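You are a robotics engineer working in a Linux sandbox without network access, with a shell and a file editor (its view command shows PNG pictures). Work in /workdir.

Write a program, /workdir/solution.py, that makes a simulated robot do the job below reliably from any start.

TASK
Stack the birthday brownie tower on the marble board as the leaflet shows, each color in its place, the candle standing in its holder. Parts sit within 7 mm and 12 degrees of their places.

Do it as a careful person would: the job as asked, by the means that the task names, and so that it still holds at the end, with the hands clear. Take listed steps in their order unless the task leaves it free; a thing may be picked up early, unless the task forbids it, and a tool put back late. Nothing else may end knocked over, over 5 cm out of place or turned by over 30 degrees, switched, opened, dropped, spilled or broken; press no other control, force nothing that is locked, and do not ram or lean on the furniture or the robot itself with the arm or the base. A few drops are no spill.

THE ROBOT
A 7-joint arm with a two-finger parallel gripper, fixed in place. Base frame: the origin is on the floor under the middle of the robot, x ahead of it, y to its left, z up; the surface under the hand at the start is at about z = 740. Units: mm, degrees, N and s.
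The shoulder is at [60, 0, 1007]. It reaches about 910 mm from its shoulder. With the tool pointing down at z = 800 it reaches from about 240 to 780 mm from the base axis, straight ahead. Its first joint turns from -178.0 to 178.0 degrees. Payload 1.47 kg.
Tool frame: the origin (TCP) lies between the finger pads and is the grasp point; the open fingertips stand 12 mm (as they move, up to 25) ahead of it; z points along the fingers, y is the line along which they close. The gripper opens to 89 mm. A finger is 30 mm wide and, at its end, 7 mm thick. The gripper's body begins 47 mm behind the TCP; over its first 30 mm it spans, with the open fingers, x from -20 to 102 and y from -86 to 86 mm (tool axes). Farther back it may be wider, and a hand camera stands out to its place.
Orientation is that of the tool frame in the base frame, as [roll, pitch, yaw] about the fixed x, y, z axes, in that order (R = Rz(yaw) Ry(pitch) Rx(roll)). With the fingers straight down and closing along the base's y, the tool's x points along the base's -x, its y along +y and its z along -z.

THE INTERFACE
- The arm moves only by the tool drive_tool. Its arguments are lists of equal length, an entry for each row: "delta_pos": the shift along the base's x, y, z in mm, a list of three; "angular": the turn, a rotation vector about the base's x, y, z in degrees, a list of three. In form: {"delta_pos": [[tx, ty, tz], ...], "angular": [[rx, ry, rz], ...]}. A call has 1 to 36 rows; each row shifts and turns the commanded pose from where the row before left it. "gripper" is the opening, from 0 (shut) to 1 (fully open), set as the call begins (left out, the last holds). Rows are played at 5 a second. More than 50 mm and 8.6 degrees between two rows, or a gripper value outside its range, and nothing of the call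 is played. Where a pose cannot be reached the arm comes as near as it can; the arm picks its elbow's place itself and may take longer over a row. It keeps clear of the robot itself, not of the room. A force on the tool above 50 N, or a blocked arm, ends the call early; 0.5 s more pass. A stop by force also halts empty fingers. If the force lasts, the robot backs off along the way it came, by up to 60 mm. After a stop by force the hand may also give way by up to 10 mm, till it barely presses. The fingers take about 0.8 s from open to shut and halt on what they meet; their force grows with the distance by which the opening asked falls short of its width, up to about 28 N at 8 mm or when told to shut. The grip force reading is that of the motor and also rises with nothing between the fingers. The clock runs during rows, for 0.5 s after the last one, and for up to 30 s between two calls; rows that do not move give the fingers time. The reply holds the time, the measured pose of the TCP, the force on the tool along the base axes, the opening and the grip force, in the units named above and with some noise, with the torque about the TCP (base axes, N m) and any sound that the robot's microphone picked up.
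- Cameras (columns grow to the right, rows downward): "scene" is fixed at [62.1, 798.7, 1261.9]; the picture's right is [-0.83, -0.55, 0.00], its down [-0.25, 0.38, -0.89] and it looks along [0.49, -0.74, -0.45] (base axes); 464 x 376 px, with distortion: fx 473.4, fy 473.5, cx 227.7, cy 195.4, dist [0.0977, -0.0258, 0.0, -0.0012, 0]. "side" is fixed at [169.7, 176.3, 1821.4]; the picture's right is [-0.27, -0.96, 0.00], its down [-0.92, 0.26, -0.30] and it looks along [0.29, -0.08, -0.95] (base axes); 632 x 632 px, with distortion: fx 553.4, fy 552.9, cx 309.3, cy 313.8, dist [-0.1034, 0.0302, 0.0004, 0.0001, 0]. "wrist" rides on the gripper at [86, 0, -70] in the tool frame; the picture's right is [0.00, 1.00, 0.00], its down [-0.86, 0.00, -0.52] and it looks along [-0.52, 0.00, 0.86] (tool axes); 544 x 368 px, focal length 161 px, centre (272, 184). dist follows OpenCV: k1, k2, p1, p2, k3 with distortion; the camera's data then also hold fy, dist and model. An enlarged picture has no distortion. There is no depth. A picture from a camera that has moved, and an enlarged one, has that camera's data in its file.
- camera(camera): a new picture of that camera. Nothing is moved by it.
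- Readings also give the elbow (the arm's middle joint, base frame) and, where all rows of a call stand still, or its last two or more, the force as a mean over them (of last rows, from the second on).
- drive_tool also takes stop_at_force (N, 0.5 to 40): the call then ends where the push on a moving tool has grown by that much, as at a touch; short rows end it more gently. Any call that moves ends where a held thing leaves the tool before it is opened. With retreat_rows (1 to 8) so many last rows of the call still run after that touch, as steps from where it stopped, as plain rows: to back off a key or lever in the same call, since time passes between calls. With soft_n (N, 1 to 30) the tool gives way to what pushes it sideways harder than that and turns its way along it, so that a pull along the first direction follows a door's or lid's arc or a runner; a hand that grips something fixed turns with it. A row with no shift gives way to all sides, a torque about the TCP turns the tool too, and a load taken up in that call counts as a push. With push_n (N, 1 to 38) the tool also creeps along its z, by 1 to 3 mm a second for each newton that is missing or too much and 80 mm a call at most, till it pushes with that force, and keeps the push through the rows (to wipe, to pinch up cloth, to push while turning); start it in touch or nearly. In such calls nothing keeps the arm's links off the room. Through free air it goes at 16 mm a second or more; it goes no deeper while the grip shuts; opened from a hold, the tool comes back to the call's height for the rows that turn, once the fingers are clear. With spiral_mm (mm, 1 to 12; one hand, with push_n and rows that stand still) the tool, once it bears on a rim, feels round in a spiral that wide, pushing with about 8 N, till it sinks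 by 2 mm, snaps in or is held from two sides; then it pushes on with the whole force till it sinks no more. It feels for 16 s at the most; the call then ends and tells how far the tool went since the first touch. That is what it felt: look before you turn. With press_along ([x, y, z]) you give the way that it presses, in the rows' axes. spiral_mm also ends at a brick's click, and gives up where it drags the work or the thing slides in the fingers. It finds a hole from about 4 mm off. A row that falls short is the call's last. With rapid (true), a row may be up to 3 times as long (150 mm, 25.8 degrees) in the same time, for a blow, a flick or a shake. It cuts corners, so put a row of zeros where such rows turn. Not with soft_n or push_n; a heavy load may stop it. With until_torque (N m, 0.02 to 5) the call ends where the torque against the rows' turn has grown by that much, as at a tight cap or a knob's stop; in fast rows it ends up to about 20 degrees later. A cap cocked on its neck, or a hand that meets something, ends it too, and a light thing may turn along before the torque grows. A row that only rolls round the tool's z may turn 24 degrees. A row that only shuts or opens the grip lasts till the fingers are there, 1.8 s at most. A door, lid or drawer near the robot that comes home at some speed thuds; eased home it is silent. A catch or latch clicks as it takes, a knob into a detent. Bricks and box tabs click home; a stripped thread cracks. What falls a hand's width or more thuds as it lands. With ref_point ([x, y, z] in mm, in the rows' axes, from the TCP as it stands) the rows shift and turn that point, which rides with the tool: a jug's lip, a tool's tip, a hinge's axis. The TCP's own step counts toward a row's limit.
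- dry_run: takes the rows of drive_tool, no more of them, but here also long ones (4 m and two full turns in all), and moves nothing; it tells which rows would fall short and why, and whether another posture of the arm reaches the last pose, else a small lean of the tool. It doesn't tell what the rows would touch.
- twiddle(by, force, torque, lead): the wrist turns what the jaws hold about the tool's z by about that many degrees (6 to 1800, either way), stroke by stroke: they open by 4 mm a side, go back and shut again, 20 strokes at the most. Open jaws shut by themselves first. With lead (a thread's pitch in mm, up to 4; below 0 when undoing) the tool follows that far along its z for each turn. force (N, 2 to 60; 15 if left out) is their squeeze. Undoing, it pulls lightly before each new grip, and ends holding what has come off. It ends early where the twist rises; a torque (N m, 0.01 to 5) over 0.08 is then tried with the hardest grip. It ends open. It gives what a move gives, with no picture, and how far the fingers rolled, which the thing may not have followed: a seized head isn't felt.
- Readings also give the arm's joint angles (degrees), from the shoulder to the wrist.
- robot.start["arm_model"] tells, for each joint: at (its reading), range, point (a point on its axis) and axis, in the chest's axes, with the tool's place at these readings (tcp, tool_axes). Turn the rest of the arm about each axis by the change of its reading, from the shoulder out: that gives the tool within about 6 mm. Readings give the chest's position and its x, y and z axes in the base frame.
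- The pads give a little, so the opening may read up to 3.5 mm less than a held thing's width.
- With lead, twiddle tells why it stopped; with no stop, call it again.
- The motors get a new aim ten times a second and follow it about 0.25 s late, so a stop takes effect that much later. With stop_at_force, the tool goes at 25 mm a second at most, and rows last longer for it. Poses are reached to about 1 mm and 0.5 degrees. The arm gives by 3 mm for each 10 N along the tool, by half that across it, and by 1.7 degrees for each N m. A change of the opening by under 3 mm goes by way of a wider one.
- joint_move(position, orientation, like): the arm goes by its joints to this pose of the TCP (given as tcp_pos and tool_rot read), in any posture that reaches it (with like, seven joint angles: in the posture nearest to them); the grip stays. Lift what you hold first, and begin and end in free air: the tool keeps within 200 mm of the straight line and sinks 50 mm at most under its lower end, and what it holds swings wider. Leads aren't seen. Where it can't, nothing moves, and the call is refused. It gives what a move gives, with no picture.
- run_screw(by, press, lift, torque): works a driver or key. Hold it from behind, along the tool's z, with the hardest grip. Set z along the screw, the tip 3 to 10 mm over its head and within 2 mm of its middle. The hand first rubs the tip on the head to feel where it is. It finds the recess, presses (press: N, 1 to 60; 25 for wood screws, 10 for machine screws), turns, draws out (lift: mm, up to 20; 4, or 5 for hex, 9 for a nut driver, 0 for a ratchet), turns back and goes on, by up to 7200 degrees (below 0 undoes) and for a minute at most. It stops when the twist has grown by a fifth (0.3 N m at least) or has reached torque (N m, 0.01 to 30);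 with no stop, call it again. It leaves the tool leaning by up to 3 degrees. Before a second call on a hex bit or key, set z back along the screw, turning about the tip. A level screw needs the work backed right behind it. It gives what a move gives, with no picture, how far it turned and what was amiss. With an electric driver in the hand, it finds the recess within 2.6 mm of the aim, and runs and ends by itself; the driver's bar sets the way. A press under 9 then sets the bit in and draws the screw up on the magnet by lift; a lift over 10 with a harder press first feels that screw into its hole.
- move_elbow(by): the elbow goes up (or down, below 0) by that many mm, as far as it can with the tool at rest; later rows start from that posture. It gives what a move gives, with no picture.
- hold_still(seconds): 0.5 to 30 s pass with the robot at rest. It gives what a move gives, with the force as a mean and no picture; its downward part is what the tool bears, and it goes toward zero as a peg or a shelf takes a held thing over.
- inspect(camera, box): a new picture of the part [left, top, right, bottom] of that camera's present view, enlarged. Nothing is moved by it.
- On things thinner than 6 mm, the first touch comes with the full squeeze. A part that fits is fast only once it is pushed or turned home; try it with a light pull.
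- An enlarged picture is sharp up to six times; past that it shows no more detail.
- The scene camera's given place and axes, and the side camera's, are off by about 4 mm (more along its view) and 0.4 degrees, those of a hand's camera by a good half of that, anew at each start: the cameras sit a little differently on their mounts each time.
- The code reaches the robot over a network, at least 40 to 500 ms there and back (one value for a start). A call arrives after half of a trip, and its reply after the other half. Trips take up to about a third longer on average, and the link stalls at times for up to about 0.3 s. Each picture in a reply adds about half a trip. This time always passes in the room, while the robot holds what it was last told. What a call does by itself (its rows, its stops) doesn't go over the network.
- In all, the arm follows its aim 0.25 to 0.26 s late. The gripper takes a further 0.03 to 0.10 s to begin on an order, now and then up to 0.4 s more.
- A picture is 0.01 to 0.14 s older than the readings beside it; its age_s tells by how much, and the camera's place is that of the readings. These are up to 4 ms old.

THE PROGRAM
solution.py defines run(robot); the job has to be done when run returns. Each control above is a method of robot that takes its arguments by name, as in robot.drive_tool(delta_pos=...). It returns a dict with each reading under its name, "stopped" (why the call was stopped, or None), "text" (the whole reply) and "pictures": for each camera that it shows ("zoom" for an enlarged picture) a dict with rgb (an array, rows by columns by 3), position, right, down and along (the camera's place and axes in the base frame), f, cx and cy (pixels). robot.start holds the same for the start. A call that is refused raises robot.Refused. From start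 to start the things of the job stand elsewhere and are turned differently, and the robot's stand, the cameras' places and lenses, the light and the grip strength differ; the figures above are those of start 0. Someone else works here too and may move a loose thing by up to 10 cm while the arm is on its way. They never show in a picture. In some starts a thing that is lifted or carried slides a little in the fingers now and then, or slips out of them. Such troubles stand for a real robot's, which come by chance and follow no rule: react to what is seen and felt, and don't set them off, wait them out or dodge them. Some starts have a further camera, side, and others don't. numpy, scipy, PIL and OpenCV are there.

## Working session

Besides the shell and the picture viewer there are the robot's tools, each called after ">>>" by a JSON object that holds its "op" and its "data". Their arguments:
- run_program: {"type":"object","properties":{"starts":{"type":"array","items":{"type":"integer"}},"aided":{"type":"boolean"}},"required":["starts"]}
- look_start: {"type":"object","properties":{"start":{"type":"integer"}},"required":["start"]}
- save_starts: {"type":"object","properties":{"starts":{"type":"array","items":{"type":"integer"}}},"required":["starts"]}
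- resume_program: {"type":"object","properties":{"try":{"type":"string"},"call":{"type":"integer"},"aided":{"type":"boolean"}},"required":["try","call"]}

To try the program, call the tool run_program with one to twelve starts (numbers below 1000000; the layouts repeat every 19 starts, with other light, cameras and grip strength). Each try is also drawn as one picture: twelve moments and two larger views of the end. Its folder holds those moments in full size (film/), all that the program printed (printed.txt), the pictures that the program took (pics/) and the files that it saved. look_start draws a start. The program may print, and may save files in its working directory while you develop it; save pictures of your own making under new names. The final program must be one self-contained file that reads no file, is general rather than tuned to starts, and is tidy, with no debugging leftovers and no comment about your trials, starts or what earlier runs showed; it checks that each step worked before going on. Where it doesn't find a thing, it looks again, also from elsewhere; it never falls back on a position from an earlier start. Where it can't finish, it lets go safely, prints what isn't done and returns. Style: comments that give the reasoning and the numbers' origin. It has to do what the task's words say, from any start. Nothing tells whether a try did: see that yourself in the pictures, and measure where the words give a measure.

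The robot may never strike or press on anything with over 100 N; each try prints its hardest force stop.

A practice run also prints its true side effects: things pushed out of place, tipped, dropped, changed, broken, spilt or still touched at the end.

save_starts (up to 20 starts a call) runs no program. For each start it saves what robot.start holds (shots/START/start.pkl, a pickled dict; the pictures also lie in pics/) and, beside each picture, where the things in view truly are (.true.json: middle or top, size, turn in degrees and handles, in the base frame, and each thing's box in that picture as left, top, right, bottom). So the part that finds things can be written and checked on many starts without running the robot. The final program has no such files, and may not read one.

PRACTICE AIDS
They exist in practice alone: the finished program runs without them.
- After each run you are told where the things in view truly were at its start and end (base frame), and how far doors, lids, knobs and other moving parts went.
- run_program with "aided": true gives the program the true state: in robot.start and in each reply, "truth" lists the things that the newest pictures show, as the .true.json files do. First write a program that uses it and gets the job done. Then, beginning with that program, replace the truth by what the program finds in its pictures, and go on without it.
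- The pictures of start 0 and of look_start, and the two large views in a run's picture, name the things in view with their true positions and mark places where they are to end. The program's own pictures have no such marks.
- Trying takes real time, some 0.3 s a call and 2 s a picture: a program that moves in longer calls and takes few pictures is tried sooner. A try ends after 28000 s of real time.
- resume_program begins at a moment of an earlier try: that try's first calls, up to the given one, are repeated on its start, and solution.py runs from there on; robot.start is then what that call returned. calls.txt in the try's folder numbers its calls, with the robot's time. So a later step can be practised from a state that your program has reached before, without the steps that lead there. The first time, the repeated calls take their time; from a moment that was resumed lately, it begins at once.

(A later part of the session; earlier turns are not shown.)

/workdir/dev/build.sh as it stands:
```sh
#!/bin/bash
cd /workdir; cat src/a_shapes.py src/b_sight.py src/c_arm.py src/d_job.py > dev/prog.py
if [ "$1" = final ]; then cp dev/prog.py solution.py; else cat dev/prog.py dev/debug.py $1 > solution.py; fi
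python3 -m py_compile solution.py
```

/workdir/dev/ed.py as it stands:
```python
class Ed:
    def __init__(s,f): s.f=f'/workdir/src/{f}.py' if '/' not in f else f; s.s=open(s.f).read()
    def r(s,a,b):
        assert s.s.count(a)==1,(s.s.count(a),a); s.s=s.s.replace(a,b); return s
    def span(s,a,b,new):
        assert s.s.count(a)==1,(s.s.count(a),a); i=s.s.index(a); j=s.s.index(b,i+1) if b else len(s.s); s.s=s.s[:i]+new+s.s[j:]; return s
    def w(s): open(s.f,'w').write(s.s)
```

```bash
cd /workdir; grep -n "^\[5[0-3][0-9] " runs/030_start115/trace.txt | cut -c1-200 | sed -n 1,110p
```

```text
617:[502 t=705]   -> [561.3, -14.8, 905.0] [566.17, -14.37, 904.21, 24.41, 59.62] w 6.7 load [-0.16, -0.0, 31.14] 59.23
618:[502 t=705]    j drive_tool [563, -15, 890] [180, -60, 25] [4, 1, -13, 143, 121, 34, -144]
619:[503 t=710] let_go 16.7
620:[505 t=713] examine candle
621:[505 t=713] go_home
622:[505 t=713]    j drive_tool [425, -1, 1019] [180, 0, 0] [-29, -24, 24, 130, 10, 73, -10]
623:[506 t=716]    j joint_move [430, 1, 1020] [-180, 0, 0] [0, -21, 0, 129, 0, 72, 0]
624:[508 t=718]    j drive_tool [592, -18, 975] [-180, 15, -75] [-6, 16, -2, 96, 15, 75, 63]
625:[511 t=721]    j drive_tool [576, -2, 977] [-180, 0, -1] [-5, 9, 5, 105, -1, 67, 1]
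626:[514 t=725]    j drive_tool [591, 11, 976] [180, 15, 75] [-3, 16, 12, 95, -17, 76, -61]
627:[516 t=728]    fit examine candle [586.9, -5.2, 874.4] yaw -1.8 lean 0.7 m 0.89 s 1.04 d [-0.2, -1.2, 3.3] 
628:[516 t=728]    fit examine candle [586.9, -5.1, 874.1] yaw 2.9 lean 1.1 m 0.85 s 1.04 d [0.0, 0.0, 3.0] 
629:[516 t=728]    fit examine candle [587.0, -5.1, 874.5] yaw -0.6 lean 0.0 m 0.90 s 0.95 d [0.1, 0.1, 0.1] 
630:[516 t=728] check_tower
631:[516 t=728]    j drive_tool [541, -3, 936] [180, -22, 0] [-10, -8, 10, 140, 3, 26, -3]
632:[518 t=732]    fit board_stays board [586.5, -4.5, 749.5] yaw 0.3 lean 0.0 m 0.86 s 0.37 d [-0.9, -0.2, 0.0] err [-0.5, -0.5, 0.5] 0.3 tilt 0
633:[518 t=732]    fit refit fudge [591.4, -11.2, 772.5] yaw -3.1 lean 0.0 m 0.84 s 0.05 d [3.2, -6.0, 0.0] err [3.4, -6.2, 0.5] -3.1 tilt 0
634:[518 t=732]    fit refit blondie [643.1, -4.5, 772.5] yaw 0.9 lean 0.0 m 0.95 s 0.78 d [-0.0, -0.3, 0.0] err [0.1, 0.5, 0.5] 0.9 tilt 0
635:[518 t=732]    fit refit blondie [528.1, -4.7, 772.5] yaw -0.7 lean 0.0 m 0.98 s 0.74 d [-0.2, -0.4, 0.0] err [0.1, -0.7, 0.5] -0.7 tilt 0
636:[518 t=732]    fit refit blondie [586.9, 55.8, 772.5] yaw -89.2 lean 0.0 m 0.97 s 0.71 d [-0.4, -0.1, 0.0] err [-1.1, -0.2, 0.5] 0.8 tilt 0
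637:[518 t=732]    fit refit blondie [587.1, -62.9, 772.5] yaw 90.6 lean 0.0 m 0.80 s 0.69 d [-0.2, -0.3, 0.0] err [0.1, 0.1, 0.5] 0.6 tilt 0
638:[518 t=732]    fit refit fudge [642.5, 56.9, 772.5] yaw 0.6 lean 0.0 m 0.98 s 0.68 d [0.1, 0.2, 0.0] err [-0.5, 0.9, 0.5] 0.6 tilt 0
639:[518 t=732]    fit refit fudge [645.5, -63.3, 772.5] yaw 1.7 lean 0.0 m 0.96 s 0.82 d [-0.0, 0.5, 0.0] err [0.5, 0.7, 0.5] 1.7 tilt 0
640:[518 t=732]    fit refit fudge [531.2, 55.0, 772.5] yaw 0.2 lean 0.0 m 0.97 s 0.67 d [-0.2, -0.1, 0.0] err [-0.8, -0.0, 0.5] 0.2 tilt 0
641:[518 t=732]    fit refit fudge [532.9, -65.4, 772.5] yaw 0.8 lean 0.0 m 0.98 s 0.68 d [-0.2, -0.2, 0.0] err [0.9, -0.4, 0.5] 0.8 tilt 0
642:[518 t=732]    fit refit fudge [615.8, 24.3, 800.5] yaw -0.1 lean 0.0 m 0.96 s 0.58 d [-0.0, 0.1, 0.0] err [-0.2, 0.3, 0.5] -0.1 tilt 0
643:[518 t=732]    fit refit red [608.7, -34.8, 800.5] yaw -105.7 lean 0.0 m 0.97 s 0.78 d [-9.1, -2.0, 0.0] err [0.7, 0.2, 0.5] 1.3 tilt 0
644:[518 t=732]    fit refit fudge [560.2, -33.1, 800.5] yaw 1.6 lean 0.0 m 0.95 s 0.50 d [0.1, 0.0, 0.0] err [0.2, -0.1, 0.5] 1.6 tilt 0
645:[518 t=732]    fit refit red [559.0, 26.7, 800.5] yaw 0.4 lean 0.0 m 0.97 s 0.83 d [0.1, -0.0, 0.0] err [-1.0, -0.3, 0.5] 0.4 tilt 0
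646:[518 t=732]    fit refit iced [586.5, -5.1, 828.5] yaw -0.1 lean 0.0 m 0.85 s 0.52 d [-0.8, 0.5, 0.0] err [-0.5, -1.1, 0.5] 0.9 tilt 0
647:[518 t=732] check_tower
648:[520 t=734]    fit board_stays board [586.8, -4.7, 749.5] yaw 0.2 lean 0.0 m 0.87 s 0.37 d [-0.7, -0.3, 0.0] err [-0.2, -0.7, 0.5] 0.2 tilt 0
649:[520 t=734]    fit refit fudge [588.1, -5.1, 772.5] yaw -1.5 lean 0.0 m 0.93 s 0.03 d [0.0, 0.0, 0.0] err [0.1, -0.1, 0.5] -1.5 tilt 0
650:[520 t=734]    fit refit blondie [643.1, -4.4, 772.5] yaw 0.8 lean 0.0 m 0.96 s 0.78 d [0.0, -0.2, 0.0] err [0.1, 0.6, 0.5] 0.8 tilt 0
651:[520 t=734]    fit refit blondie [528.1, -4.6, 772.5] yaw 0.5 lean 0.0 m 0.98 s 0.74 d [-0.0, 0.1, 0.0] err [0.1, -0.6, 0.5] 0.5 tilt 0
652:[520 t=734]    fit refit blondie [587.3, 55.7, 772.5] yaw -89.2 lean 0.0 m 0.97 s 0.71 d [0.0, -0.2, 0.0] err [-0.7, -0.3, 0.5] 0.8 tilt 0
653:[520 t=734]    fit refit blondie [587.1, -62.7, 772.5] yaw 90.5 lean 0.0 m 0.98 s 0.56 d [-0.2, -0.1, 0.0] err [0.1, 0.3, 0.5] 0.5 tilt 0
654:[520 t=734]    fit refit fudge [642.4, 56.8, 772.5] yaw 0.5 lean 0.0 m 0.99 s 0.68 d [0.0, 0.2, 0.0] err [-0.6, 0.8, 0.5] 0.5 tilt 0
655:[520 t=734]    fit refit fudge [645.5, -63.3, 772.5] yaw 1.5 lean 0.0 m 0.98 s 0.79 d [-0.0, -0.0, 0.0] err [0.5, 0.7, 0.5] 1.5 tilt 0
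656:[520 t=734]    fit refit fudge [531.4, 55.0, 772.5] yaw 0.3 lean 0.0 m 0.97 s 0.67 d [0.0, -0.1, 0.0] err [-0.6, -0.0, 0.5] 0.3 tilt 0
657:[520 t=734]    fit refit fudge [533.0, -65.3, 772.5] yaw 0.4 lean 0.0 m 0.98 s 0.67 d [-0.1, -0.1, 0.0] err [1.0, -0.3, 0.5] 0.4 tilt 0
658:[520 t=734]    fit refit fudge [615.8, 24.3, 800.5] yaw 0.1 lean 0.0 m 0.96 s 0.60 d [-0.0, 0.1, 0.0] err [-0.2, 0.3, 0.5] 0.1 tilt 0
659:[520 t=734]    fit refit red [608.6, -34.8, 800.5] yaw -106.0 lean 0.0 m 0.97 s 0.80 d [-0.1, -0.0, 0.0] err [0.6, 0.2, 0.5] 1.0 tilt 0
660:[520 t=734]    fit refit fudge [560.1, -33.2, 800.5] yaw 1.4 lean 0.0 m 0.96 s 0.50 d [-0.1, -0.0, 0.0] err [0.1, -0.2, 0.5] 1.4 tilt 0
661:[520 t=734]    fit refit red [559.0, 26.6, 800.5] yaw 0.4 lean 0.0 m 0.98 s 0.82 d [0.1, -0.1, 0.0] err [-1.0, -0.4, 0.5] 0.4 tilt 0
662:[520 t=734]    fit refit iced [586.3, -4.7, 828.5] yaw 0.5 lean 0.0 m 0.87 s 0.54 d [-0.2, 0.4, 0.0] err [-0.7, -0.7, 0.5] 1.5 tilt 0
663:[520 t=734] fill 10
664:[520 t=734] fetch
665:[523 t=737]    fit refit candle [586.9, -5.4, 874.5] yaw 1.4 lean 0.0 m 0.84 s 0.90 d [-0.1, -0.3, 0.0] 
666:[525 t=738]    j drive_tool [584, -6, 900] [-180, -25, 0] [-10, 3, 9, 136, 0, 17, -1]
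667:[528 t=744]   -> [583.3, -5.2, 925.3] [583.19, -5.35, 925.66, 0.0, 25.0] w 6.9 load [-8.54, 0.0, 24.59] 24.9
668:[528 t=744] park
669:[529 t=744]    j drive_tool [458, -242, 811] [180, 30, 0] [-24, 32, -2, 99, -12, 76, -20]
670:[531 t=747]    fit measure_load candle [438.2, -241.9, 789.9] yaw -179.7 lean 64.2 m 0.90 s 0.42 d [-0.3, -0.0, -4.2] 
671:[532 t=748] line_up [440.0, -240.0, 787.84] 0 1.0
672:[532 t=748]   -> [459.6, -240.2, 808.3] [460.03, -239.94, 809.02, 0.2, -30.0] w 6.9 load [-6.75, -0.01, 28.36] 34.11
673:[532 t=748] lower 28.0
674:[532 t=748]    j drive_tool [461, -240, 776] [180, 30, 0] [-23, 36, -2, 100, -12, 73, -19]
675:[533 t=752]   -> [461.4, -239.8, 776.4] [460.03, -239.94, 776.4, 0.2, -30.0] w 6.9 load [-6.75, -0.01, 28.36] 34.11
676:[533 t=752] let_go 47.0
677:[535 t=755] examine candle
678:[536 t=755]    j drive_tool [440, -255, 856] [180, 15, -104] [-26, 11, -14, 122, 20, 55, 51]
679:[539 t=759]    j drive_tool [434, -233, 859] [180, 0, -28] [-23, 3, -9, 132, 0, 44, -4]
```

```bash
cd /workdir; sed -n 186,400p src/d_job.py
```

```text
            raise Mishap("the views of the board disagree")
        arm.lens, arm.sight, board = corrected(best.x)
        self.board.become(board)
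        self.table = board.bottom
        # The exposure varies, and the paper's colour is truest where it is least bright.
        arm.white["wrist"] = min((paper_colour(view, board) for view, *_ in shots), key=sum)

    def find_leaflet(self, views):
        """The leaflet is in the hand's way and has pictures of squares, so its place matters."""
        lean = turn(Y * 30)
        guesses = [Body("leaflet", [self.board.centre[0] + x, y, self.table] + lean @ [80, 0, 148.5], lean)
                   for y in (100, -100, 300) for x in (160, 260)]
        return fit(guesses, views, [self.board], np.array(SLIDE + SPIN) * [6, 6, 1, 1, 1, 1], margin=250)

    def attitudes(self, kind, point, anyhow):
        """First guesses at how a thing of this kind stands there, or with anyhow, lies there."""
        if kind == "stand":
            return [Body(kind, [*point[:2], self.table + 11], turn(Z * yaw)) for yaw in range(0, 180, 30)]
        if kind in PINS:
            floor = self.floor_at(point + Z * 8)
            guesses = [Body(kind, [*point[:2], floor + (0 if kind == "holder" else 14)], floor=floor)]
            # A fallen holder rests on its flange and one end, or stands on its head.
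            leans = {"holder": (55, 110, 180), "candle": (90,)}[kind]
            poses = [turn(Z * yaw) @ turn(Y * lean) for lean in leans for yaw in range(0, 360, 45)]
        else:
            guesses = [Body(kind, point, turn(Z * yaw)) for yaw in (0, 30, 60)]
            poses = [turn(Z * yaw) @ turn(Y * 90) for yaw in range(0, 360 if kind == "iced" else 180, 45)]
            poses += [turn(Z * yaw) @ turn(Y * 180) for yaw in (0, 45) if kind == "iced"]
        return guesses + [Body(kind, point, axes) for axes in poses if anyhow]

    def search(self, kind, views, least):
        """The best fit for one more thing of this kind among the patches that nothing explains, if
        it is at least that good. Half an outline would fit many things, so it counts for less."""
        colours = {colour for colour, _ in KINDS[kind][1]}
        size = {"holder": 12, "candle": 3, "stand": 60}.get(kind, 30)
        levels = self.table + (np.arange(4, 150, 8) if kind in PINS else np.arange(16, 110, 14))
        best = None
        for point in itertools.islice(peaks(views, colours, self.things, size, levels), 8):
            if kind in PINS:
                # They are too small to judge from so high up, and nothing else has their colours.
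                return Body(kind, point)
            if kind in SQUARES:
                # Height is told poorly from here, so it is taken from what lies beneath; trays are 4 mm thick.
                point[2] = max(self.floor_at(point), self.table + 4) + HIGH / 2
            for anyhow in (False, True)[:1 if kind == "stand" else 2]:
                body = fit(self.attitudes(kind, point, anyhow), views, self.things, SLIDE + SPIN, margin=40)
                quality = body.match * min(1, body.seen / 0.8)
                # At first all lies as it was laid out. What turns up later may have tumbled.
                body.sure = kind == "stand" or (quality > 0.8 and not anyhow and not self.bare)
                if quality > 0.83:
                    return body
                if quality > least:
                    best, least = body, quality
        return best

    def find_bare(self, views):
        """The places within easy reach that have only table for 50 mm around."""
        patch = level_grid(range(-50, 51, 10), range(-50, 51, 10), 0)
        spots = level_grid(range(380, 720, 30), range(-420, 421, 30), self.table).reshape(-1, 3)
        votes = [view.evidence("table", []) for view in views]
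        return [Body("fudge", spot + Z * HIGH / 2, self.board.axes) for spot in spots if np.hypot(*spot[:2]) < 720
                and np.max([view.sample(vote, spot + patch) for view, vote in zip(views, votes)], axis=0).mean() > 0.9]

    def survey(self):
        """Looks over the whole table: keeps what is still in its place and searches for the rest."""
        views = [self.overview(*place)
                 for place in ((450, -250, -60), (560, -260), (560, 0), (560, 260), (450, 250, 60))]
        if not self.board_stays(views):
            self.locate_board()
        for leaflet in self.all_of("leaflet"):
            self.things.remove(leaflet)
        self.things.append(self.find_leaflet(views))
        # The tower's squares hide one another, so they are judged in close views only.
        for thing in self.others(self.board, *self.all_of("leaflet"), *self.built()):
            if not (thing.sure and self.refit(thing, views, noise=6)):
                self.things.remove(thing)
        # Clear finds come first, so that the wooden stand isn't taken for a blondie. Where something
        # is still missing after that, there are further views from the far side.
        for least, places in ((0.8, []), (0.4, [(680, 250), (680, -250)])):
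            views += [self.overview(*place) for place in places]
            for kind in self.missing():
                body = self.search(kind, views, 0.6 if kind == "stand" else least)
                if body:
                    self.things.append(body)
            if not self.missing():
                break
        self.bare = self.bare or self.find_bare(views)
        for thing in self.others():
            if thing.kind in SQUARES + PINS and self.on_board(thing) and not thing.sure:
                self.examine(thing)

    def missing(self):
        """The kinds of the kit's things that are neither found nor held."""
        kit = [*PINS, *(kind for kind, *_ in PLAN), "stand"]
        for thing in self.things + [self.load] * bool(self.load):
            if thing.kind in kit:
                kit.remove(thing.kind)
        return kit

    def board_stays(self, views, *before):
        """Shadows on the board shift this fit by up to 6 mm, so only twice that counts as a move."""
        board = fit([self.board], views, self.others(self.board) + list(before), SLIDE + SPIN)
        return board.seen < 0.05 or (board.match > 0.6 and apart(board.centre, self.board.centre) < 12
                                     and abs(board.yaw - self.board.yaw) < 6)

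    def refit(self, body, views, noise=0.0, rise=False):
        """Whether the body is still about where it was. Its place is brought up to date, unless
        the change is no more than the noise of these views (mm)."""
        found = fit([body], views, self.others(body), SLIDE + SPIN + (RISE if rise else []))
        if found.seen < 0.2:
            return noise > 0
        if found.match < (0.75 if body.kind in SQUARES else 0.5) or np.linalg.norm(found.centre - body.centre) > 12:
            return False
        if max(apart(found.centre, body.centre), abs(wrap(found.yaw - body.yaw)) / 2) >= noise:
            body.become(found)
        return True

    def examine(self, body):
        """Slanted close views from three sides tell how a thing lies. The camera looks back at
        a near thing, and out at a far one."""
        views = []
        outward = bearing(body.centre)
        self.unwind()
        for yaw, tilt, ahead in ((-75, -15, 8), (0, 0, 8), (75, -15, 8), (-50, 20, 38), (50, 20, 38), (0, 20, 38),
                                 (-25, 30, 32), (25, 30, 32)):
            pose = self.arm.facing(body.centre, outward + yaw, tilt, 190, ahead)
            if len(views) < 3 and self.cheapest([Option(0, pose, pose, self.arm.OPEN, None)], 0):
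                self.travel(pose)
                views.append(self.look(body.centre, 60))
        if len(views) < 2:
            raise Mishap(f"no close view of the {body.kind}")
        self.things.remove(body)
        freedoms = SLIDE + RISE + TIP + SPIN
        found = fit(self.attitudes(body.kind, body.centre, False), views, self.things, freedoms, margin=25)
        # From above, a holder on its head looks much like an upright one, but its flange is off the floor.
        seated = body.kind == "holder" and abs(found.centre[2] - found.floor) < 3
        if found.match < (0.8 if seated else 0.92) or found.lean > 10:
            fallen = fit(self.attitudes(body.kind, found.centre, True), views, self.things, freedoms, margin=45)
            if fallen.match > found.match + (0.02 if found.lean < 10 else -0.02):
                found = fallen
        # A plain square has the same outline upside down, and the candle nearly so. Crust and wick
        # decide; where the crust can't be made out, it is where it was expected.
        expected = 2 * found.axes[:, 2] @ body.axes[:, 2]
        if (body.kind in PLAIN and crust_side(found, views, self.things) + expected < 0
                or body.kind == "candle" and found.lean > 30 and wick_side(found, views) < 0):
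            found.axes = found.axes * [1, -1, -1]
        if found.lean < 6:
            # So small a lean is within the fit's error: the thing stands upright.
            found.axes = turn(Z * found.yaw)
            found = fit([found], views, self.things, SLIDE + RISE + SPIN)
        if found.match < (0.8 if body.kind in PLAIN else 0.6):
            raise Mishap(f"the {body.kind} is not where it seemed to be")
        body.become(found)
        body.sure = True
        self.things.append(body)

    # ------------------------------------------------------------ taking hold

    @staticmethod
    def grip_pose(point, depth, yaw, tilt, width, slant=0.0):
        """The pose with the pads round this point and their leading corner a depth beyond it,
        straight down or at a slant. Tilted pads lead with one corner, so the point is taken
        nearer that corner."""
        side = 1 if tilt + slant >= 0 else -1
        lead = -Z * depth - heading(yaw) * side * 15 * (1 - abs(tilt + slant) / 45)
        corner = point + turn(heading(yaw + 90) * slant) @ lead
        return np.r_[corner - attitude(yaw, tilt) @ [-15 * side, 0, fingertip(width)], yaw, tilt]

    def stances(self, body):
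        """Yields (cost, yaw, tilt, slant) for the ways to take a body so that a turn about the line
        of closing, by its slant, will stand it upright. Pins are best taken at a tilt of 25: the
        wrist camera then looks past the fingers straight down, and the arm reaches 100 mm further."""
        pin, up = body.kind in PINS, body.axes[:, 2]
        if pin:
            yaws = range(-90, 91, 15) if up[2] > 0.95 else [bearing(up), bearing(-up)]
        else:
            levelest = min(abs(body.axes[2, :2]))
            yaws = [bearing(np.cross(axis, Z) * sign) for axis in body.axes.T[:2] for sign in (1, -1)
                    if abs(axis[2]) < levelest + 0.15]
        best, tilts = (25, (25, 33, 41, 10, 0, -10, -20, -30)) if pin else (0, (0, 15, 30, -15, -30))
        for yaw, tilt in itertools.product(yaws, tilts):
            slant = np.degrees(np.arctan2(up @ heading(yaw), up[2]))
            upright = wrap(tilt + slant)
            awkward = abs(tilt - best) + 2 * abs(upright - best) + abs(upright - np.clip(upright, *self.TILTS))
            yield awkward, yaw, tilt, slant

    def square_grips(self, square, shallow):
        """Yields (cost, pose, opening). In a crowd the fingers open less, reach less deep, or take
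        the square off its middle."""
        reaches = [] if shallow else [(0, self.DEEP, 58), (8, self.DEEP, 52)]
        reaches += [(60, self.SHALLOW, 52), (70, self.SHALLOW, 48)]
        for cost, yaw, tilt, _ in self.stances(square):
            for (extra, depth, opening), aside in itertools.product(reaches, (0, 8, -8, 15, -15)):
                point = square.centre + Z * HIGH / 2 + heading(yaw) * aside
                pose = self.grip_pose(point, depth + abs(tilt) / 4, yaw, tilt, SIDE)
                yield cost + extra + 3 * abs(aside), pose, opening

    def pin_grips(self, pin):
        """Yields (cost, pose, opening). The holder is taken by its tube, just clear of the flange;
        the candle so high that the fingers will stay clear of the holder."""
        level, depth, width = (9.5, 6, 13) if pin.kind == "holder" else (6, 8, 7)
        for cost, yaw, tilt, slant in self.stances(pin):
            pose = self.grip_pose(pin.along(level), depth, yaw, tilt, width, slant)
            yield from ((cost, pose, 34), (cost + 15, pose, width + 9))

    def fallen_grips(self, pin):
        """Yields (cost, pose, opening) for a pin that has fallen over. The pads bite as far past the
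        holder's flange or the candle's axis as the floor allows: best across the pin, at a pinch askew."""
        level, width, widest = (1.25, 21, 90) if pin.kind == "holder" else (12, 7, 40)
        point, up, outward = pin.along(level), pin.axes[:, 2], bearing(pin.centre)
        offsets = pin.points - point
        for skew, tilt in itertools.product(range(0, 360, 20), (-30, -15, 0, 15, 30, 41)):
            yaw = outward + wrap(bearing(up) + skew - outward)
            axes = attitude(yaw, tilt)
            askew = abs(wrap(skew, 180)) * np.hypot(*up[:2])
```

```bash
cd /workdir; sed -n 400,580p src/d_job.py
```

```text
            askew = abs(wrap(skew, 180)) * np.hypot(*up[:2])
            span = 2 * abs(offsets @ axes[:, 1]).max()
            upright = upright_tilt(pin.relative(point, axes))
            short = max(0, abs(upright - np.clip(upright, *self.TILTS)) - REST[pin.kind])   # of being laid to rest
            for aside, (room, most) in itertools.product((0, 5, -5, 10, -10, 12, -12), ((13, 5), (6, 2.5))):
                lower_corner = 15 * abs(axes[2, 0]) + aside * axes[2, 0]
                bite = min(most, (offsets[:, 2].min() + lower_corner + 0.3) / axes[2, 2])
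                if bite > 1.8 and askew <= widest:
                    pose = np.r_[point - axes @ [aside, 0, fingertip(width) - bite], yaw, tilt]
                    yield askew + 4 * short + 2 * abs(aside) - 10 * bite - 2 * room, pose, span + room

    def grasps(self, body, shallow):
        """Yields the options for taking a body."""
        if body.kind in SQUARES:
            grips = self.square_grips(body, shallow)
        else:
            grips = itertools.chain(self.pin_grips(body) if body.lean < 75 else (),
                                    self.fallen_grips(body) if body.lean > 30 else ())
        for cost, pose, opening in grips:
            # Little turning is better than much, and near things go before far ones.
            yaw = pose[3]
            cost += abs(yaw - bearing(body.centre)) / 8 + abs(yaw - self.arm.aim[3]) / 15 + 30 * (abs(yaw) > 135)
            cost += apart(body.centre, self.board.centre) / 30
            # A grasp that has failed gives way to others, and so does one that serves only to move a pin elsewhere.
            cost += 40 * sum(abs(pose - failed).max() < 12 for failed in self.failed)
            if body.kind in PINS and not plantable(body.relative(pose[:3], attitude(*pose[3:]))):
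                cost += 150
            yield Option(cost, pose, self.hover(body, pose), opening, body)

    def hover(self, body, pose):
        """The pose above a grasp at which the fingertips are well clear of the thing."""
        return raised(pose, body.top + 44 - pose[2])

    def best_grasp(self, bodies, shallow):
        option = self.cheapest([option for body in bodies for option in self.grasps(body, shallow)], 6)
        if option is None:
            raise Mishap(f"no room or reach to take the {bodies[0].kind}")
        return option

    def fetch(self, bodies, shallow=False):
        """Takes the handiest of these things, looking at it and its neighbours once more just before."""
        arm = self.arm
        bodies = list(dict.fromkeys(self.uppermost(body) for body in bodies))
        for body in [body for body in bodies if not body.sure]:
            self.examine(body)
        self.unwind()
        option = self.best_grasp(bodies, shallow)
        body = option.body
        self.failed.append(option.pose)     # till it has worked
        self.travel(option.above, option.opening)
        view = arm.look(body.centre, 50 if body.kind in PINS else 75)
        # The view of an upright hand is steep and near enough to tell a square's height too.
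        if not self.refit(body, [view], rise=body.kind in SQUARES and not shallow and option.pose[4] == 0):
            body.sure = False
            raise Mishap(f"the {body.kind} is no longer where it was")
        for other in self.others(body):
            loose = other.kind in SQUARES and apart(other.centre, self.board.centre) > 100
            if loose and apart(other.centre, body.centre) < 80:
                self.refit(other, [view], noise=1.5)
        self.failed.pop()
        _, pose, above, opening, _ = self.taken = self.best_grasp([body], shallow)
        self.failed.append(pose)
        self.travel(above, opening, rest=0)
        if arm.move(raised(pose, 4), pose, step=[5, 2], feel=3):
            if arm.position[2] > pose[2] + 3:
                body.sure = False
                raise Mishap(f"the fingers met something on their way down to the {body.kind}")
            arm.move(raised(arm.aim, 1))
        # Asking for 6 mm less than a square's width holds it without crushing it.
        arm.grip(0 if body.kind in PINS else SIDE - 6)
        if not self.holds(body.kind):
            body.sure = False
            width = arm.width
            arm.grip(opening)
            raise Mishap(f"the fingers closed to {width:.0f} mm on the {body.kind}")
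        self.failed.pop()
        self.things.remove(body)
        self.load = body.relative(arm.position, arm.axes)
        # The pads centre the thing and turn it square to themselves.
        self.load.centre[1] = 0
        if abs(self.load.axes[1, 2]) < ASKEW:
            self.load.axes = turn(Y * (180 - upright_tilt(self.load)))
        if body.kind in PINS:
            arm.move(raised(arm.aim, 24), step=6, rest=0)   # straight up, out of its hole

    def holds(self, kind):
        """Whether the opening fits the thing: a holder is 13 to 30 mm across, the candle 7, a square 42."""
        low, high = {"holder": (9, 32), "candle": (3.5, 9)}.get(kind, (38.5, 47))
        return low < self.arm.width < high

    def measure_load(self, view, noise=0.0):
        """Brings the load's place in the hand up to date. Between the pads it can only shift
        along them, most readily downwards, and turn about the line of closing."""
        arm = self.arm
        if not self.holds(self.load.kind):
            raise Mishap(f"the {self.load.kind} is no longer in the hand")
        ahead, across = heading(arm.aim[3]), arm.axes[:, 1]
        freedoms = [np.r_[ahead * 2, 0, 0, 0], np.r_[Z * -4, 0, 0, 0], np.r_[0, 0, 0, across * 4]]
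        expected = self.carried()
        found = fit([expected], [view], self.things, freedoms, margin=25, stiffness=0.004)
        if found.match > 0.5 and np.linalg.norm(found.centre - expected.centre) > noise:
            self.load = found.relative(arm.position, arm.axes)
        return found

    def holding_at(self, point, level, yaw, tilt):
        """The pose that puts the point at this level on the load's axis at that place."""
        return np.r_[point - attitude(yaw, tilt) @ self.load.along(level), yaw, tilt]

    def line_up(self, point, level, within):
        """Brings the point at this level on the load's axis to that place; left to itself the arm
        ends up to 2.5 mm off. It heeds no change under 1 mm, so each correction goes by way of a
        pose 3 mm higher."""
        arm = self.arm
        for gain in (1, 0.8, 0.6, 0.5, 0.5, 0.5, 0.5, 0.5):
            error = point - self.carried().along(level)
            if np.hypot(*error[:2]) < within and abs(error[2]) < 2:
                return
            pose = arm.aim + np.r_[gain * error, 0, 0]
            arm.move(raised(pose, 3), pose, step=3)

    def let_go(self, opening):
        """Opens, rises clear of the thing, and returns it as it now stands in the room."""
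        arm = self.arm
        body = self.carried()
        arm.grip(opening)
        self.load = None
        self.things.append(body)
        arm.move(self.hover(body, arm.aim), step=15)
        return body

    # ------------------------------------------------------------ the squares

    def slot(self, index):
        """The square at this place of the plan, as it should stand."""
        kind, forward, left, layer = PLAN[index]
        offset = [forward * PITCH, left * PITCH, HIGH * (layer + 0.5)]
        return Body(kind, self.board.mouth + self.board.axes @ offset, self.board.axes)

    def occupant(self, slot):
        """The square that stands in this slot, near enough to be trued up there, or None."""
        for thing in self.all_of(slot.kind):
            near = apart(thing.centre, slot.centre) < 14 and abs(thing.top - slot.top) < 6
            if near and thing.sure and thing.lean < 6:
                return thing
        return None

    def built(self):
        return [square for square in (self.occupant(self.slot(index)) for index in range(len(PLAN))) if square]

    @staticmethod
    def misfit(square, slot):
        """How far a square is off, as a share of the 7 mm and 12 degrees allowed."""
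        return max(apart(square.centre, slot.centre) / 7, abs(wrap(square.yaw - slot.yaw, 90)) / 12)

    def placing(self, goal, height, tilt):
        """The best option for setting the load down at the goal, or None. A finger's rib is 14 mm
        thick and the gaps are 15 mm, so with a neighbour on both of its axes the square is set
        down 3 mm away from one of them, which leaves the fingers room to open."""
        if gap([goal.moved(Z * 4).box], [thing.box for thing in self.things]) < 1:
            return None
        options = []
        for quarter, aside in itertools.product(range(-2, 3), (0, 3, -3, 4.5, -4.5)):
            yaw = wrap(goal.yaw, 90) + 90 * quarter
            place = goal.moved(heading(yaw + 90) * aside)
            pose = self.holding_at(place.centre, 0, yaw, tilt)
            cost = 20 * abs(aside) + abs(yaw - self.arm.aim[3]) / 10 + abs(yaw) * (0.05 + abs(tilt) / 50)
            if abs(yaw) < 150:
                options.append(Option(cost, pose, raised(pose, height), SIDE + 5, place))
        return self.cheapest(options, 12)

    def lower(self, height):
        """Lowers the load by about this much, till it rests. The last 11 mm, by which it may have
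        slid in the fingers, go at 10 mm a second."""
        arm = self.arm
        goal = raised(arm.aim, -height)
        arm.move(raised(goal, min(11, height)), raised(goal, -8), step=[5, 2], feel=2.5, rest=0)
        if arm.position[2] > goal[2] + 11:
            arm.move(raised(arm.aim, 15))
            raise Mishap(f"the {self.load.kind} met something above its place")

    def set_down(self, option):
```

```bash
cd /workdir; sed -n 545,616p runs/030_start115/trace.txt | cut -c1-170; cat dev/debug.py | head -80; ls runs/030_start115
```

```text
[435 t=610]    fit board_stays board [586.8, -4.7, 749.5] yaw 0.1 lean 0.0 m 0.86 s 0.36 d [-0.6, -0.3, 0.0] err [-0.2, -0.7, 0.5] 0.1 tilt 0
[435 t=610]    fit refit fudge [588.1, -5.1, 772.5] yaw -1.5 lean 0.0 m 1.00 s 0.03 d [0.0, 0.0, 0.0] err [0.1, -0.1, 0.5] -1.5 tilt 0
[435 t=610]    fit refit blondie [643.2, -4.1, 772.5] yaw 0.9 lean 0.0 m 0.96 s 0.66 d [0.1, 0.0, 0.0] err [0.2, 0.9, 0.5] 0.9 tilt 0
[435 t=610]    fit refit blondie [528.5, -4.6, 772.5] yaw 0.7 lean 0.0 m 0.98 s 0.74 d [0.2, -0.3, 0.0] err [0.5, -0.6, 0.5] 0.7 tilt 0
[435 t=610]    fit refit blondie [587.3, 55.7, 772.5] yaw -89.3 lean 0.0 m 0.97 s 0.70 d [-0.0, -0.2, 0.0] err [-0.7, -0.3, 0.5] 0.7 tilt 0
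[435 t=610]    fit refit blondie [587.5, -62.8, 772.5] yaw 90.5 lean 0.0 m 0.96 s 0.72 d [0.1, -0.2, 0.0] err [0.5, 0.2, 0.5] 0.5 tilt 0
[435 t=610]    fit refit fudge [642.5, 56.7, 772.5] yaw 0.2 lean 0.0 m 0.99 s 0.67 d [0.1, 0.1, 0.0] err [-0.5, 0.7, 0.5] 0.2 tilt 0
[435 t=610]    fit refit fudge [645.5, -63.6, 772.5] yaw 1.0 lean 0.0 m 0.96 s 0.48 d [-0.1, 0.2, 0.0] err [0.5, 0.4, 0.5] 1.0 tilt 0
[435 t=610]    fit refit fudge [531.5, 54.8, 772.5] yaw 0.5 lean 0.0 m 0.96 s 0.68 d [0.1, -0.2, 0.0] err [-0.5, -0.2, 0.5] 0.5 tilt 0
[435 t=610]    fit refit fudge [533.0, -65.4, 772.5] yaw 0.8 lean 0.0 m 0.97 s 0.69 d [-0.0, -0.2, 0.0] err [1.0, -0.4, 0.5] 0.8 tilt 0
[435 t=610]    fit refit fudge [616.2, 24.2, 800.5] yaw -0.3 lean 0.0 m 0.95 s 0.57 d [0.3, -0.0, 0.0] err [0.2, 0.2, 0.5] -0.3 tilt 0
[435 t=610]    fit refit red [617.9, -33.1, 800.5] yaw -89.7 lean 0.0 m 0.96 s 0.85 d [0.2, -0.3, 0.0] err [0.9, -0.1, 0.5] 0.3 tilt 0
[435 t=610]    fit refit fudge [560.2, -33.0, 800.5] yaw 1.3 lean 0.0 m 0.96 s 0.52 d [0.0, 0.1, 0.0] err [0.2, -0.0, 0.5] 1.3 tilt 0
[435 t=610]    fit refit red [559.3, 26.6, 800.5] yaw 0.2 lean 0.0 m 0.99 s 0.84 d [0.4, -0.1, 0.0] err [-0.7, -0.4, 0.5] 0.2 tilt 0
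[435 t=610]    fit refit iced [587.3, -5.6, 828.5] yaw 1.1 lean 0.0 m 0.88 s 0.50 d [0.4, -0.7, 0.0] err [0.3, -0.6, 0.5] 1.1 tilt 0
[435 t=610] plant candle
[435 t=610] fetch
[436 t=610]    j drive_tool [632, -70, 837] [180, 0, -40] [-19, 29, 14, 100, -8, 52, 38]
[438 t=613]    fit refit candle [647.2, -67.0, 789.0] yaw 85.0 lean 90.3 m 0.98 s 0.97 d [0.3, 0.2, 0.0] 
[440 t=614]    j drive_tool [634, -68, 811] [180, 0, -40] [-18, 32, 13, 101, -9, 48, 39]
[443 t=620]   -> [633.8, -68.5, 835.5] [635.24, -67.0, 835.01, -40.06, 0.0] w 6.7 load [9.12, 0.0, 22.94] -90.35
[443 t=620] park
[444 t=620]    j drive_tool [429, -240, 800] [-180, 0, 0] [-42, 11, 8, 134, -3, 35, -31]
[446 t=623]    fit measure_load candle [432.2, -240.5, 779.5] yaw 139.3 lean 89.4 m 0.17 s 0.41 d [-5.9, -0.0, 2.1] 
[447 t=624] line_up [440.0, -240.0, 771.76] 0 1.0
[448 t=626]   -> [431.9, -240.3, 794.6] [433.46, -238.85, 794.82, 0.2, -0.35] w 6.7 load [9.12, 0.0, 22.94] -90.35
[448 t=626] lower 28.0
[448 t=626]    j drive_tool [432, -240, 767] [-180, 0, 0] [-41, 16, 8, 134, -5, 30, -29]
[449 t=629]   -> [432.1, -240.0, 766.7] [433.46, -238.85, 766.7, 0.2, -0.35] w 6.7 load [9.12, 0.0, 22.94] -90.35
[449 t=629] let_go 47.0
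[451 t=632] examine candle
[452 t=632]    j drive_tool [437, -256, 846] [180, 15, -104] [-36, 12, -4, 123, 18, 54, 52]
[455 t=636]    j drive_tool [430, -234, 847] [180, 0, -29] [-33, 4, 1, 134, -1, 42, -3]
[458 t=640]    j drive_tool [450, -230, 846] [180, 15, 47] [-30, 10, 6, 126, -20, 51, -58]
[460 t=643]    fit examine candle [449.5, -240.2, 739.4] yaw -44.9 lean 78.3 m 0.88 s 2.02 d [8.5, -0.2, -15.1] 
[460 t=643]    fit examine candle [448.5, -240.3, 743.3] yaw 89.8 lean 90.1 m 0.95 s 2.21 d [-1.0, -0.1, -11.2] 
[460 t=643] plant candle
[460 t=643] fetch
[461 t=643]    j drive_tool [434, -243, 792] [180, 0, 1] [-38, 13, 5, 134, -2, 34, -32]
[463 t=647]    fit refit candle [448.4, -240.3, 743.3] yaw 89.7 lean 90.1 m 0.96 s 0.97 d [-0.1, 0.0, 0.0] 
[465 t=649]    j drive_tool [436, -242, 766] [180, 0, 1] [-37, 17, 4, 134, -2, 30, -32]
[468 t=654]   -> [434.6, -241.4, 789.5] [436.41, -240.35, 789.46, 0.45, 0.0] w 6.6 load [12.93, 0.0, 22.71] -90.13
[468 t=654] park
[471 t=655]    fit measure_load candle [438.3, -241.9, 776.5] yaw 0.2 lean 91.4 m 0.94 s 0.82 d [-0.6, -0.0, -1.7] 
[472 t=657] line_up [440.0, -240.0, 771.76] 0 1.0
[473 t=658]   -> [426.6, -240.6, 794.8] [428.4, -238.51, 793.57, 0.2, -0.13] w 6.6 load [12.93, 0.0, 22.71] -90.13
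[473 t=658] lower 28.0
[473 t=658]    j drive_tool [427, -241, 766] [-180, 0, 0] [-37, 16, 4, 136, -2, 29, -32]
[474 t=661]   -> [427.0, -240.8, 765.9] [428.4, -238.51, 765.9, 0.2, -0.13] w 6.6 load [12.93, 0.0, 22.71] -90.13
[474 t=661] let_go 47.0
[476 t=664] examine candle
[477 t=664]    j drive_tool [436, -257, 845] [-180, 15, -104] [-33, 12, -7, 124, 19, 53, 51]
[480 t=668]    j drive_tool [428, -235, 845] [-180, 0, -28] [-30, 4, -2, 134, 0, 42, -4]
[483 t=672]    j drive_tool [447, -230, 844] [180, 15, 46] [-27, 10, 2, 126, -19, 50, -58]
[485 t=676]    fit examine candle [440.7, -240.2, 737.4] yaw 78.6 lean 74.6 m 0.88 s 2.08 d [0.7, 0.5, -17.0] 
[485 t=676]    fit examine candle [440.3, -240.4, 743.3] yaw -84.1 lean 90.4 m 0.95 s 2.07 d [-0.3, -0.2, -11.2] 
[485 t=676] plant candle
[485 t=676] fetch
[486 t=676]    j drive_tool [424, -241, 793] [180, 30, -179] [-28, 8, -5, 145, 84, 17, 67]
[488 t=684]    fit refit candle [441.2, -240.5, 743.3] yaw -84.3 lean 90.4 m 0.95 s 0.94 d [0.9, -0.1, 0.0] 
[490 t=685]    j drive_tool [425, -242, 771] [180, 30, -179] [-28, 12, -5, 143, 92, 17, 59]
[493 t=690]   -> [424.1, -242.4, 794.2] [427.92, -240.61, 793.45, -179.34, -30.0] w 6.7 load [0.02, 0.0, 31.81] 60.49
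[494 t=690]    j drive_tool [560, -15, 925] [180, -30, 25] [1, -4, -5, 138, 36, 23, -59]
[496 t=698]    fit refit holder [587.0, -3.7, 842.1] yaw 4.2 lean 0.0 m 0.82 s 0.75 d [-0.7, 0.6, 0.0] err [1.0, 0.3, 0.1] 28.2 tilt 0
[496 t=698]    fit find_hole hole [586.2, -3.9, 857.1] yaw 0.0 lean 0.0 m 0.79 s 0.55 d [-0.8, -0.2, 0.0] 
[497 t=698]    fit measure_pin holder [593.0, 1.7, 836.5] yaw 4.2 lean 0.0 m 0.63 s 0.70 d [6.9, 5.6, -5.5] err [7.0, 5.7, -5.5] 28.2 tilt 0
[497 t=698]    fit measure_pin holder [586.4, -4.3, 843.2] yaw 4.2 lean 0.0 m 0.91 s 0.99 d [0.2, -0.4, 1.1] err [0.4, -0.3, 1.2] 28.2 tilt 0
[497 t=698]    fit measure_load candle [574.3, -8.4, 897.6] yaw -155.4 lean 29.5 m 0.90 s 0.77 d [-0.4, -0.2, -0.3] 
[499 t=700]    fit measure_pin holder [593.1, 1.7, 836.5] yaw 4.2 lean 0.0 m 0.63 s 0.69 d [6.9, 5.6, -5.5] err [7.1, 5.7, -5.5] 28.2 tilt 0
[499 t=700]    fit measure_pin holder [586.3, -4.3, 843.2] yaw 4.2 lean 0.0 m 0.91 s 0.99 d [0.2, -0.4, 1.2] err [0.3, -0.3, 1.2] 28.2 tilt 0
[499 t=700]    fit measure_load candle [581.4, -3.7, 898.6] yaw -155.4 lean 0.3 m 0.88 s 0.76 d [-0.3, -0.2, 0.6] 
[499 t=700] line_up [586.17, -3.91, 860.05] -30.0 0.45


# ================= development harness (not part of the final program)
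import pickle as _pk, time as _time, traceback as _tb, sys as _sys, zlib as _zl
_LOG = []
_REC = []
_CAP = 800
_TRUTH = {'t': [], 'time': 0}
_NAME = {'fudge brownie': 'fudge', 'blondie': 'blondie', 'red velvet square': 'red', 'iced square': 'iced', 'marble board': 'board', 'candle holder': 'holder'}
def _log(*a):
    _LOG.append(f"[{len(_REC)} t={_TRUTH['time']:.0f}] " + ' '.join(str(np.round(x, 2).tolist()) if isinstance(x, (np.ndarray, float, np.floating)) else str(x) for x in a))
class _Recorder:
    def __init__(s, robot):
        s._r = robot; s.start = robot.start; s.Refused = robot.Refused
    def __getattr__(s, name):
        def call(**kw):
            if len(_REC) > _CAP: raise SystemExit('call cap')
            r = getattr(s._r, name)(**kw)
            if name in ('joint_move', 'move_elbow') or len(kw.get('delta_pos', [])) > 7 and name == 'drive_tool': _log('   j', name, np.round(r['tcp_pos']).astype(int).tolist(), np.round(r['tool_rot']).astype(int).tolist(), np.round(r['joint angles']).astype(int).tolist())
            if r.get('stopped') and 'as was asked' not in r['stopped']: _log('   STOP', r['stopped'])
            _REC.append((name, kw, {**r, 'pictures': {c: {k: v for k, v in p.items() if k != 'rgb'} for c, p in r.get('pictures', {}).items()}}))
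            if r.get('would fall short'): _log('   dry', r['text'][:260].replace('\n', ' '))
            if r.get('truth') and r.get('pictures'): _TRUTH['t'] = r['truth']
            if 't' in r: _TRUTH['time'] = r['t']
            return r
        return call
_fit = fit
def fit(guesses, views, others, freedoms, *a, **k):
    b = _fit(guesses, views, others, freedoms, *a, **k)
    T = [t for t in _TRUTH['t'] if _NAME.get(t['name']) == b.kind]
    e = ''
    if T:
        t = min(T, key=lambda t: np.linalg.norm(b.centre - t['centre']))
        e = f"err {np.round(b.centre - t['centre'], 1).tolist()} {wrap(b.yaw - t['yaw'], 90):.1f} tilt {t['tilt']}"
    _log('   fit', _sys._getframe(1).f_code.co_name, b.kind, np.round(b.centre, 1), f'yaw {b.yaw:.1f} lean {b.lean:.1f} m {b.match:.2f} s {b.seen:.2f} d {np.round(b.centre - guesses[0].centre, 1).tolist()}', e)
    return b
def _trace(name):
    f = getattr(Job, name)
    def g(self, *a, **k):
        _log(name, *[x.kind if isinstance(x, Body) else x for x in a if not isinstance(x, list)])
        try:
            r = f(self, *a, **k)
        except Exception as m:
            _log('!!', name, m if isinstance(m, Mishap) else _tb.format_exc()[-500:]); raise
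        if name in ('fetch', 'lower', 'line_up'): _log('  ->', self.arm.position, self.arm.aim, 'w', self.arm.width, 'load', self.load.centre, upright_tilt(self.load))
        if name == 'calibrate': _log('  ->', self.arm.lens, self.board.centre, self.board.yaw, self.arm.white)
        return r
    setattr(Job, name, g)
for _n in ('calibrate', 'survey', 'examine', 'fetch', 'fill', 'park', 'lower', 'check_tower', 'plant', 'line_up', 'let_go', 'withdraw', 'go_home', 'locate_board'): _trace(_n)
def _score(T):
    b = [t for t in T if t['name'] == 'marble board'][0]; R = turn(Z * wrap(b['yaw'], 90)); out = []
    for k, f, l, layer in PLAN + [('holder', 0, 0, PLAN[-1][3] + 0.5)]:
        p = np.array(b['centre']) + R @ [f * PITCH, l * PITCH, 9 + HIGH * (layer + 0.5)]
        c = [t for t in T if _NAME.get(t['name']) == k]
        if not c: out.append('?'); continue
        t = min(c, key=lambda t: np.linalg.norm(p - t['centre'])); a = abs(wrap(t['yaw'] - b['yaw'], 90)) * (k != 'holder')
        out.append(f"{np.linalg.norm(p - t['centre']):.1f}" + (f'/{a:.0f}deg' if a > 4 else '') + (f"/tilt{t['tilt']}" if t['tilt'] > 3 else ''))
    print('off:', ' '.join(out))
_run = run
def run(robot):
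    t0 = _time.process_time(); _LOG.clear(); _REC.clear()
    try:
        rr = _Recorder(robot); _run(rr)
        if robot.start.get('truth') and type(robot).__name__ != 'Replay': _score(robot.camera(camera='scene')['truth'])
    except BaseException:
        _log(_tb.format_exc()); print(_tb.format_exc()[-700:])
    finally:
        open('trace.txt', 'w').write('\n'.join(_LOG) + '\n')
        if type(robot).__name__ != 'Replay': _pk.dump((robot.start, _REC), open('rec.pkl', 'wb'))
        print(f"calls {len(_REC)} t {_TRUTH['time']:.0f} cpu {_time.process_time() - t0:.0f}")
calls.txt
film
film.png
pics
printed.txt
rec.pkl
solution.py
trace.txt
```

```bash
cd /workdir; python3 - <<'E'
import sys; sys.path.insert(0,'dev')
from ed import Ed
Ed('d_job').r("(0, 5, -5, 10, -10, 12, -12)","(0, 5, -5, 10, -10, 13, -13)").w()
E
dev/build.sh; python3 dev/replay.py 026_start166 | tail -2; timeout 500 python3 dev/fg.py 030_start115 030_start152 030_start136 2>&1 | tail -30; dev/build.sh final; awk 'length>120' solution.py | wc -l; wc -l solution.py; python3 -m pyflakes solution.py 2>&1 | head
```

```text
The tower stands, with holder and candle.
calls 379 t 538 cpu 14
Looking again (Mishap): the iced is no longer where it was
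Looking again (Mishap): test drop
Looking again (Mishap): test drop
The tower stands, with holder and candle.
calls 710 t 993 cpu 28
Looking again (Mishap): test drop
Looking again (Mishap): no room or reach to take the holder
Looking again (Mishap): no room or reach to take the holder
Looking again (Mishap): no room or reach to take the holder
Looking again (Mishap): no room or reach to take the holder
Looking again (Mishap): no room or reach to take the holder
Looking again (Mishap): no room or reach to take the holder
Looking again (Mishap): no room or reach to take the holder
Looking again (Mishap): no room or reach to take the holder
Not done: holder; candle
calls 445 t 625 cpu 23
030_start152 holder [701. -77. 749.] up 11 pose [707. -78. 770. 171.   0.] open 34 room 0.6 load [ 5.9 -0.3 20.7] U -52 plantable False 0.5s
Looking again (Mishap): test drop
Looking again (Mishap): the fingers met something on their way down to the holder
Looking again (Mishap): the fingers met something on their way down to the holder
Looking again (Mishap): the fingers met something on their way down to the holder
Looking again (Mishap): test drop
The tower stands, with holder and candle.
calls 660 t 1015 cpu 30
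0
1472 solution.py
python3.13: No module named pyflakes
```

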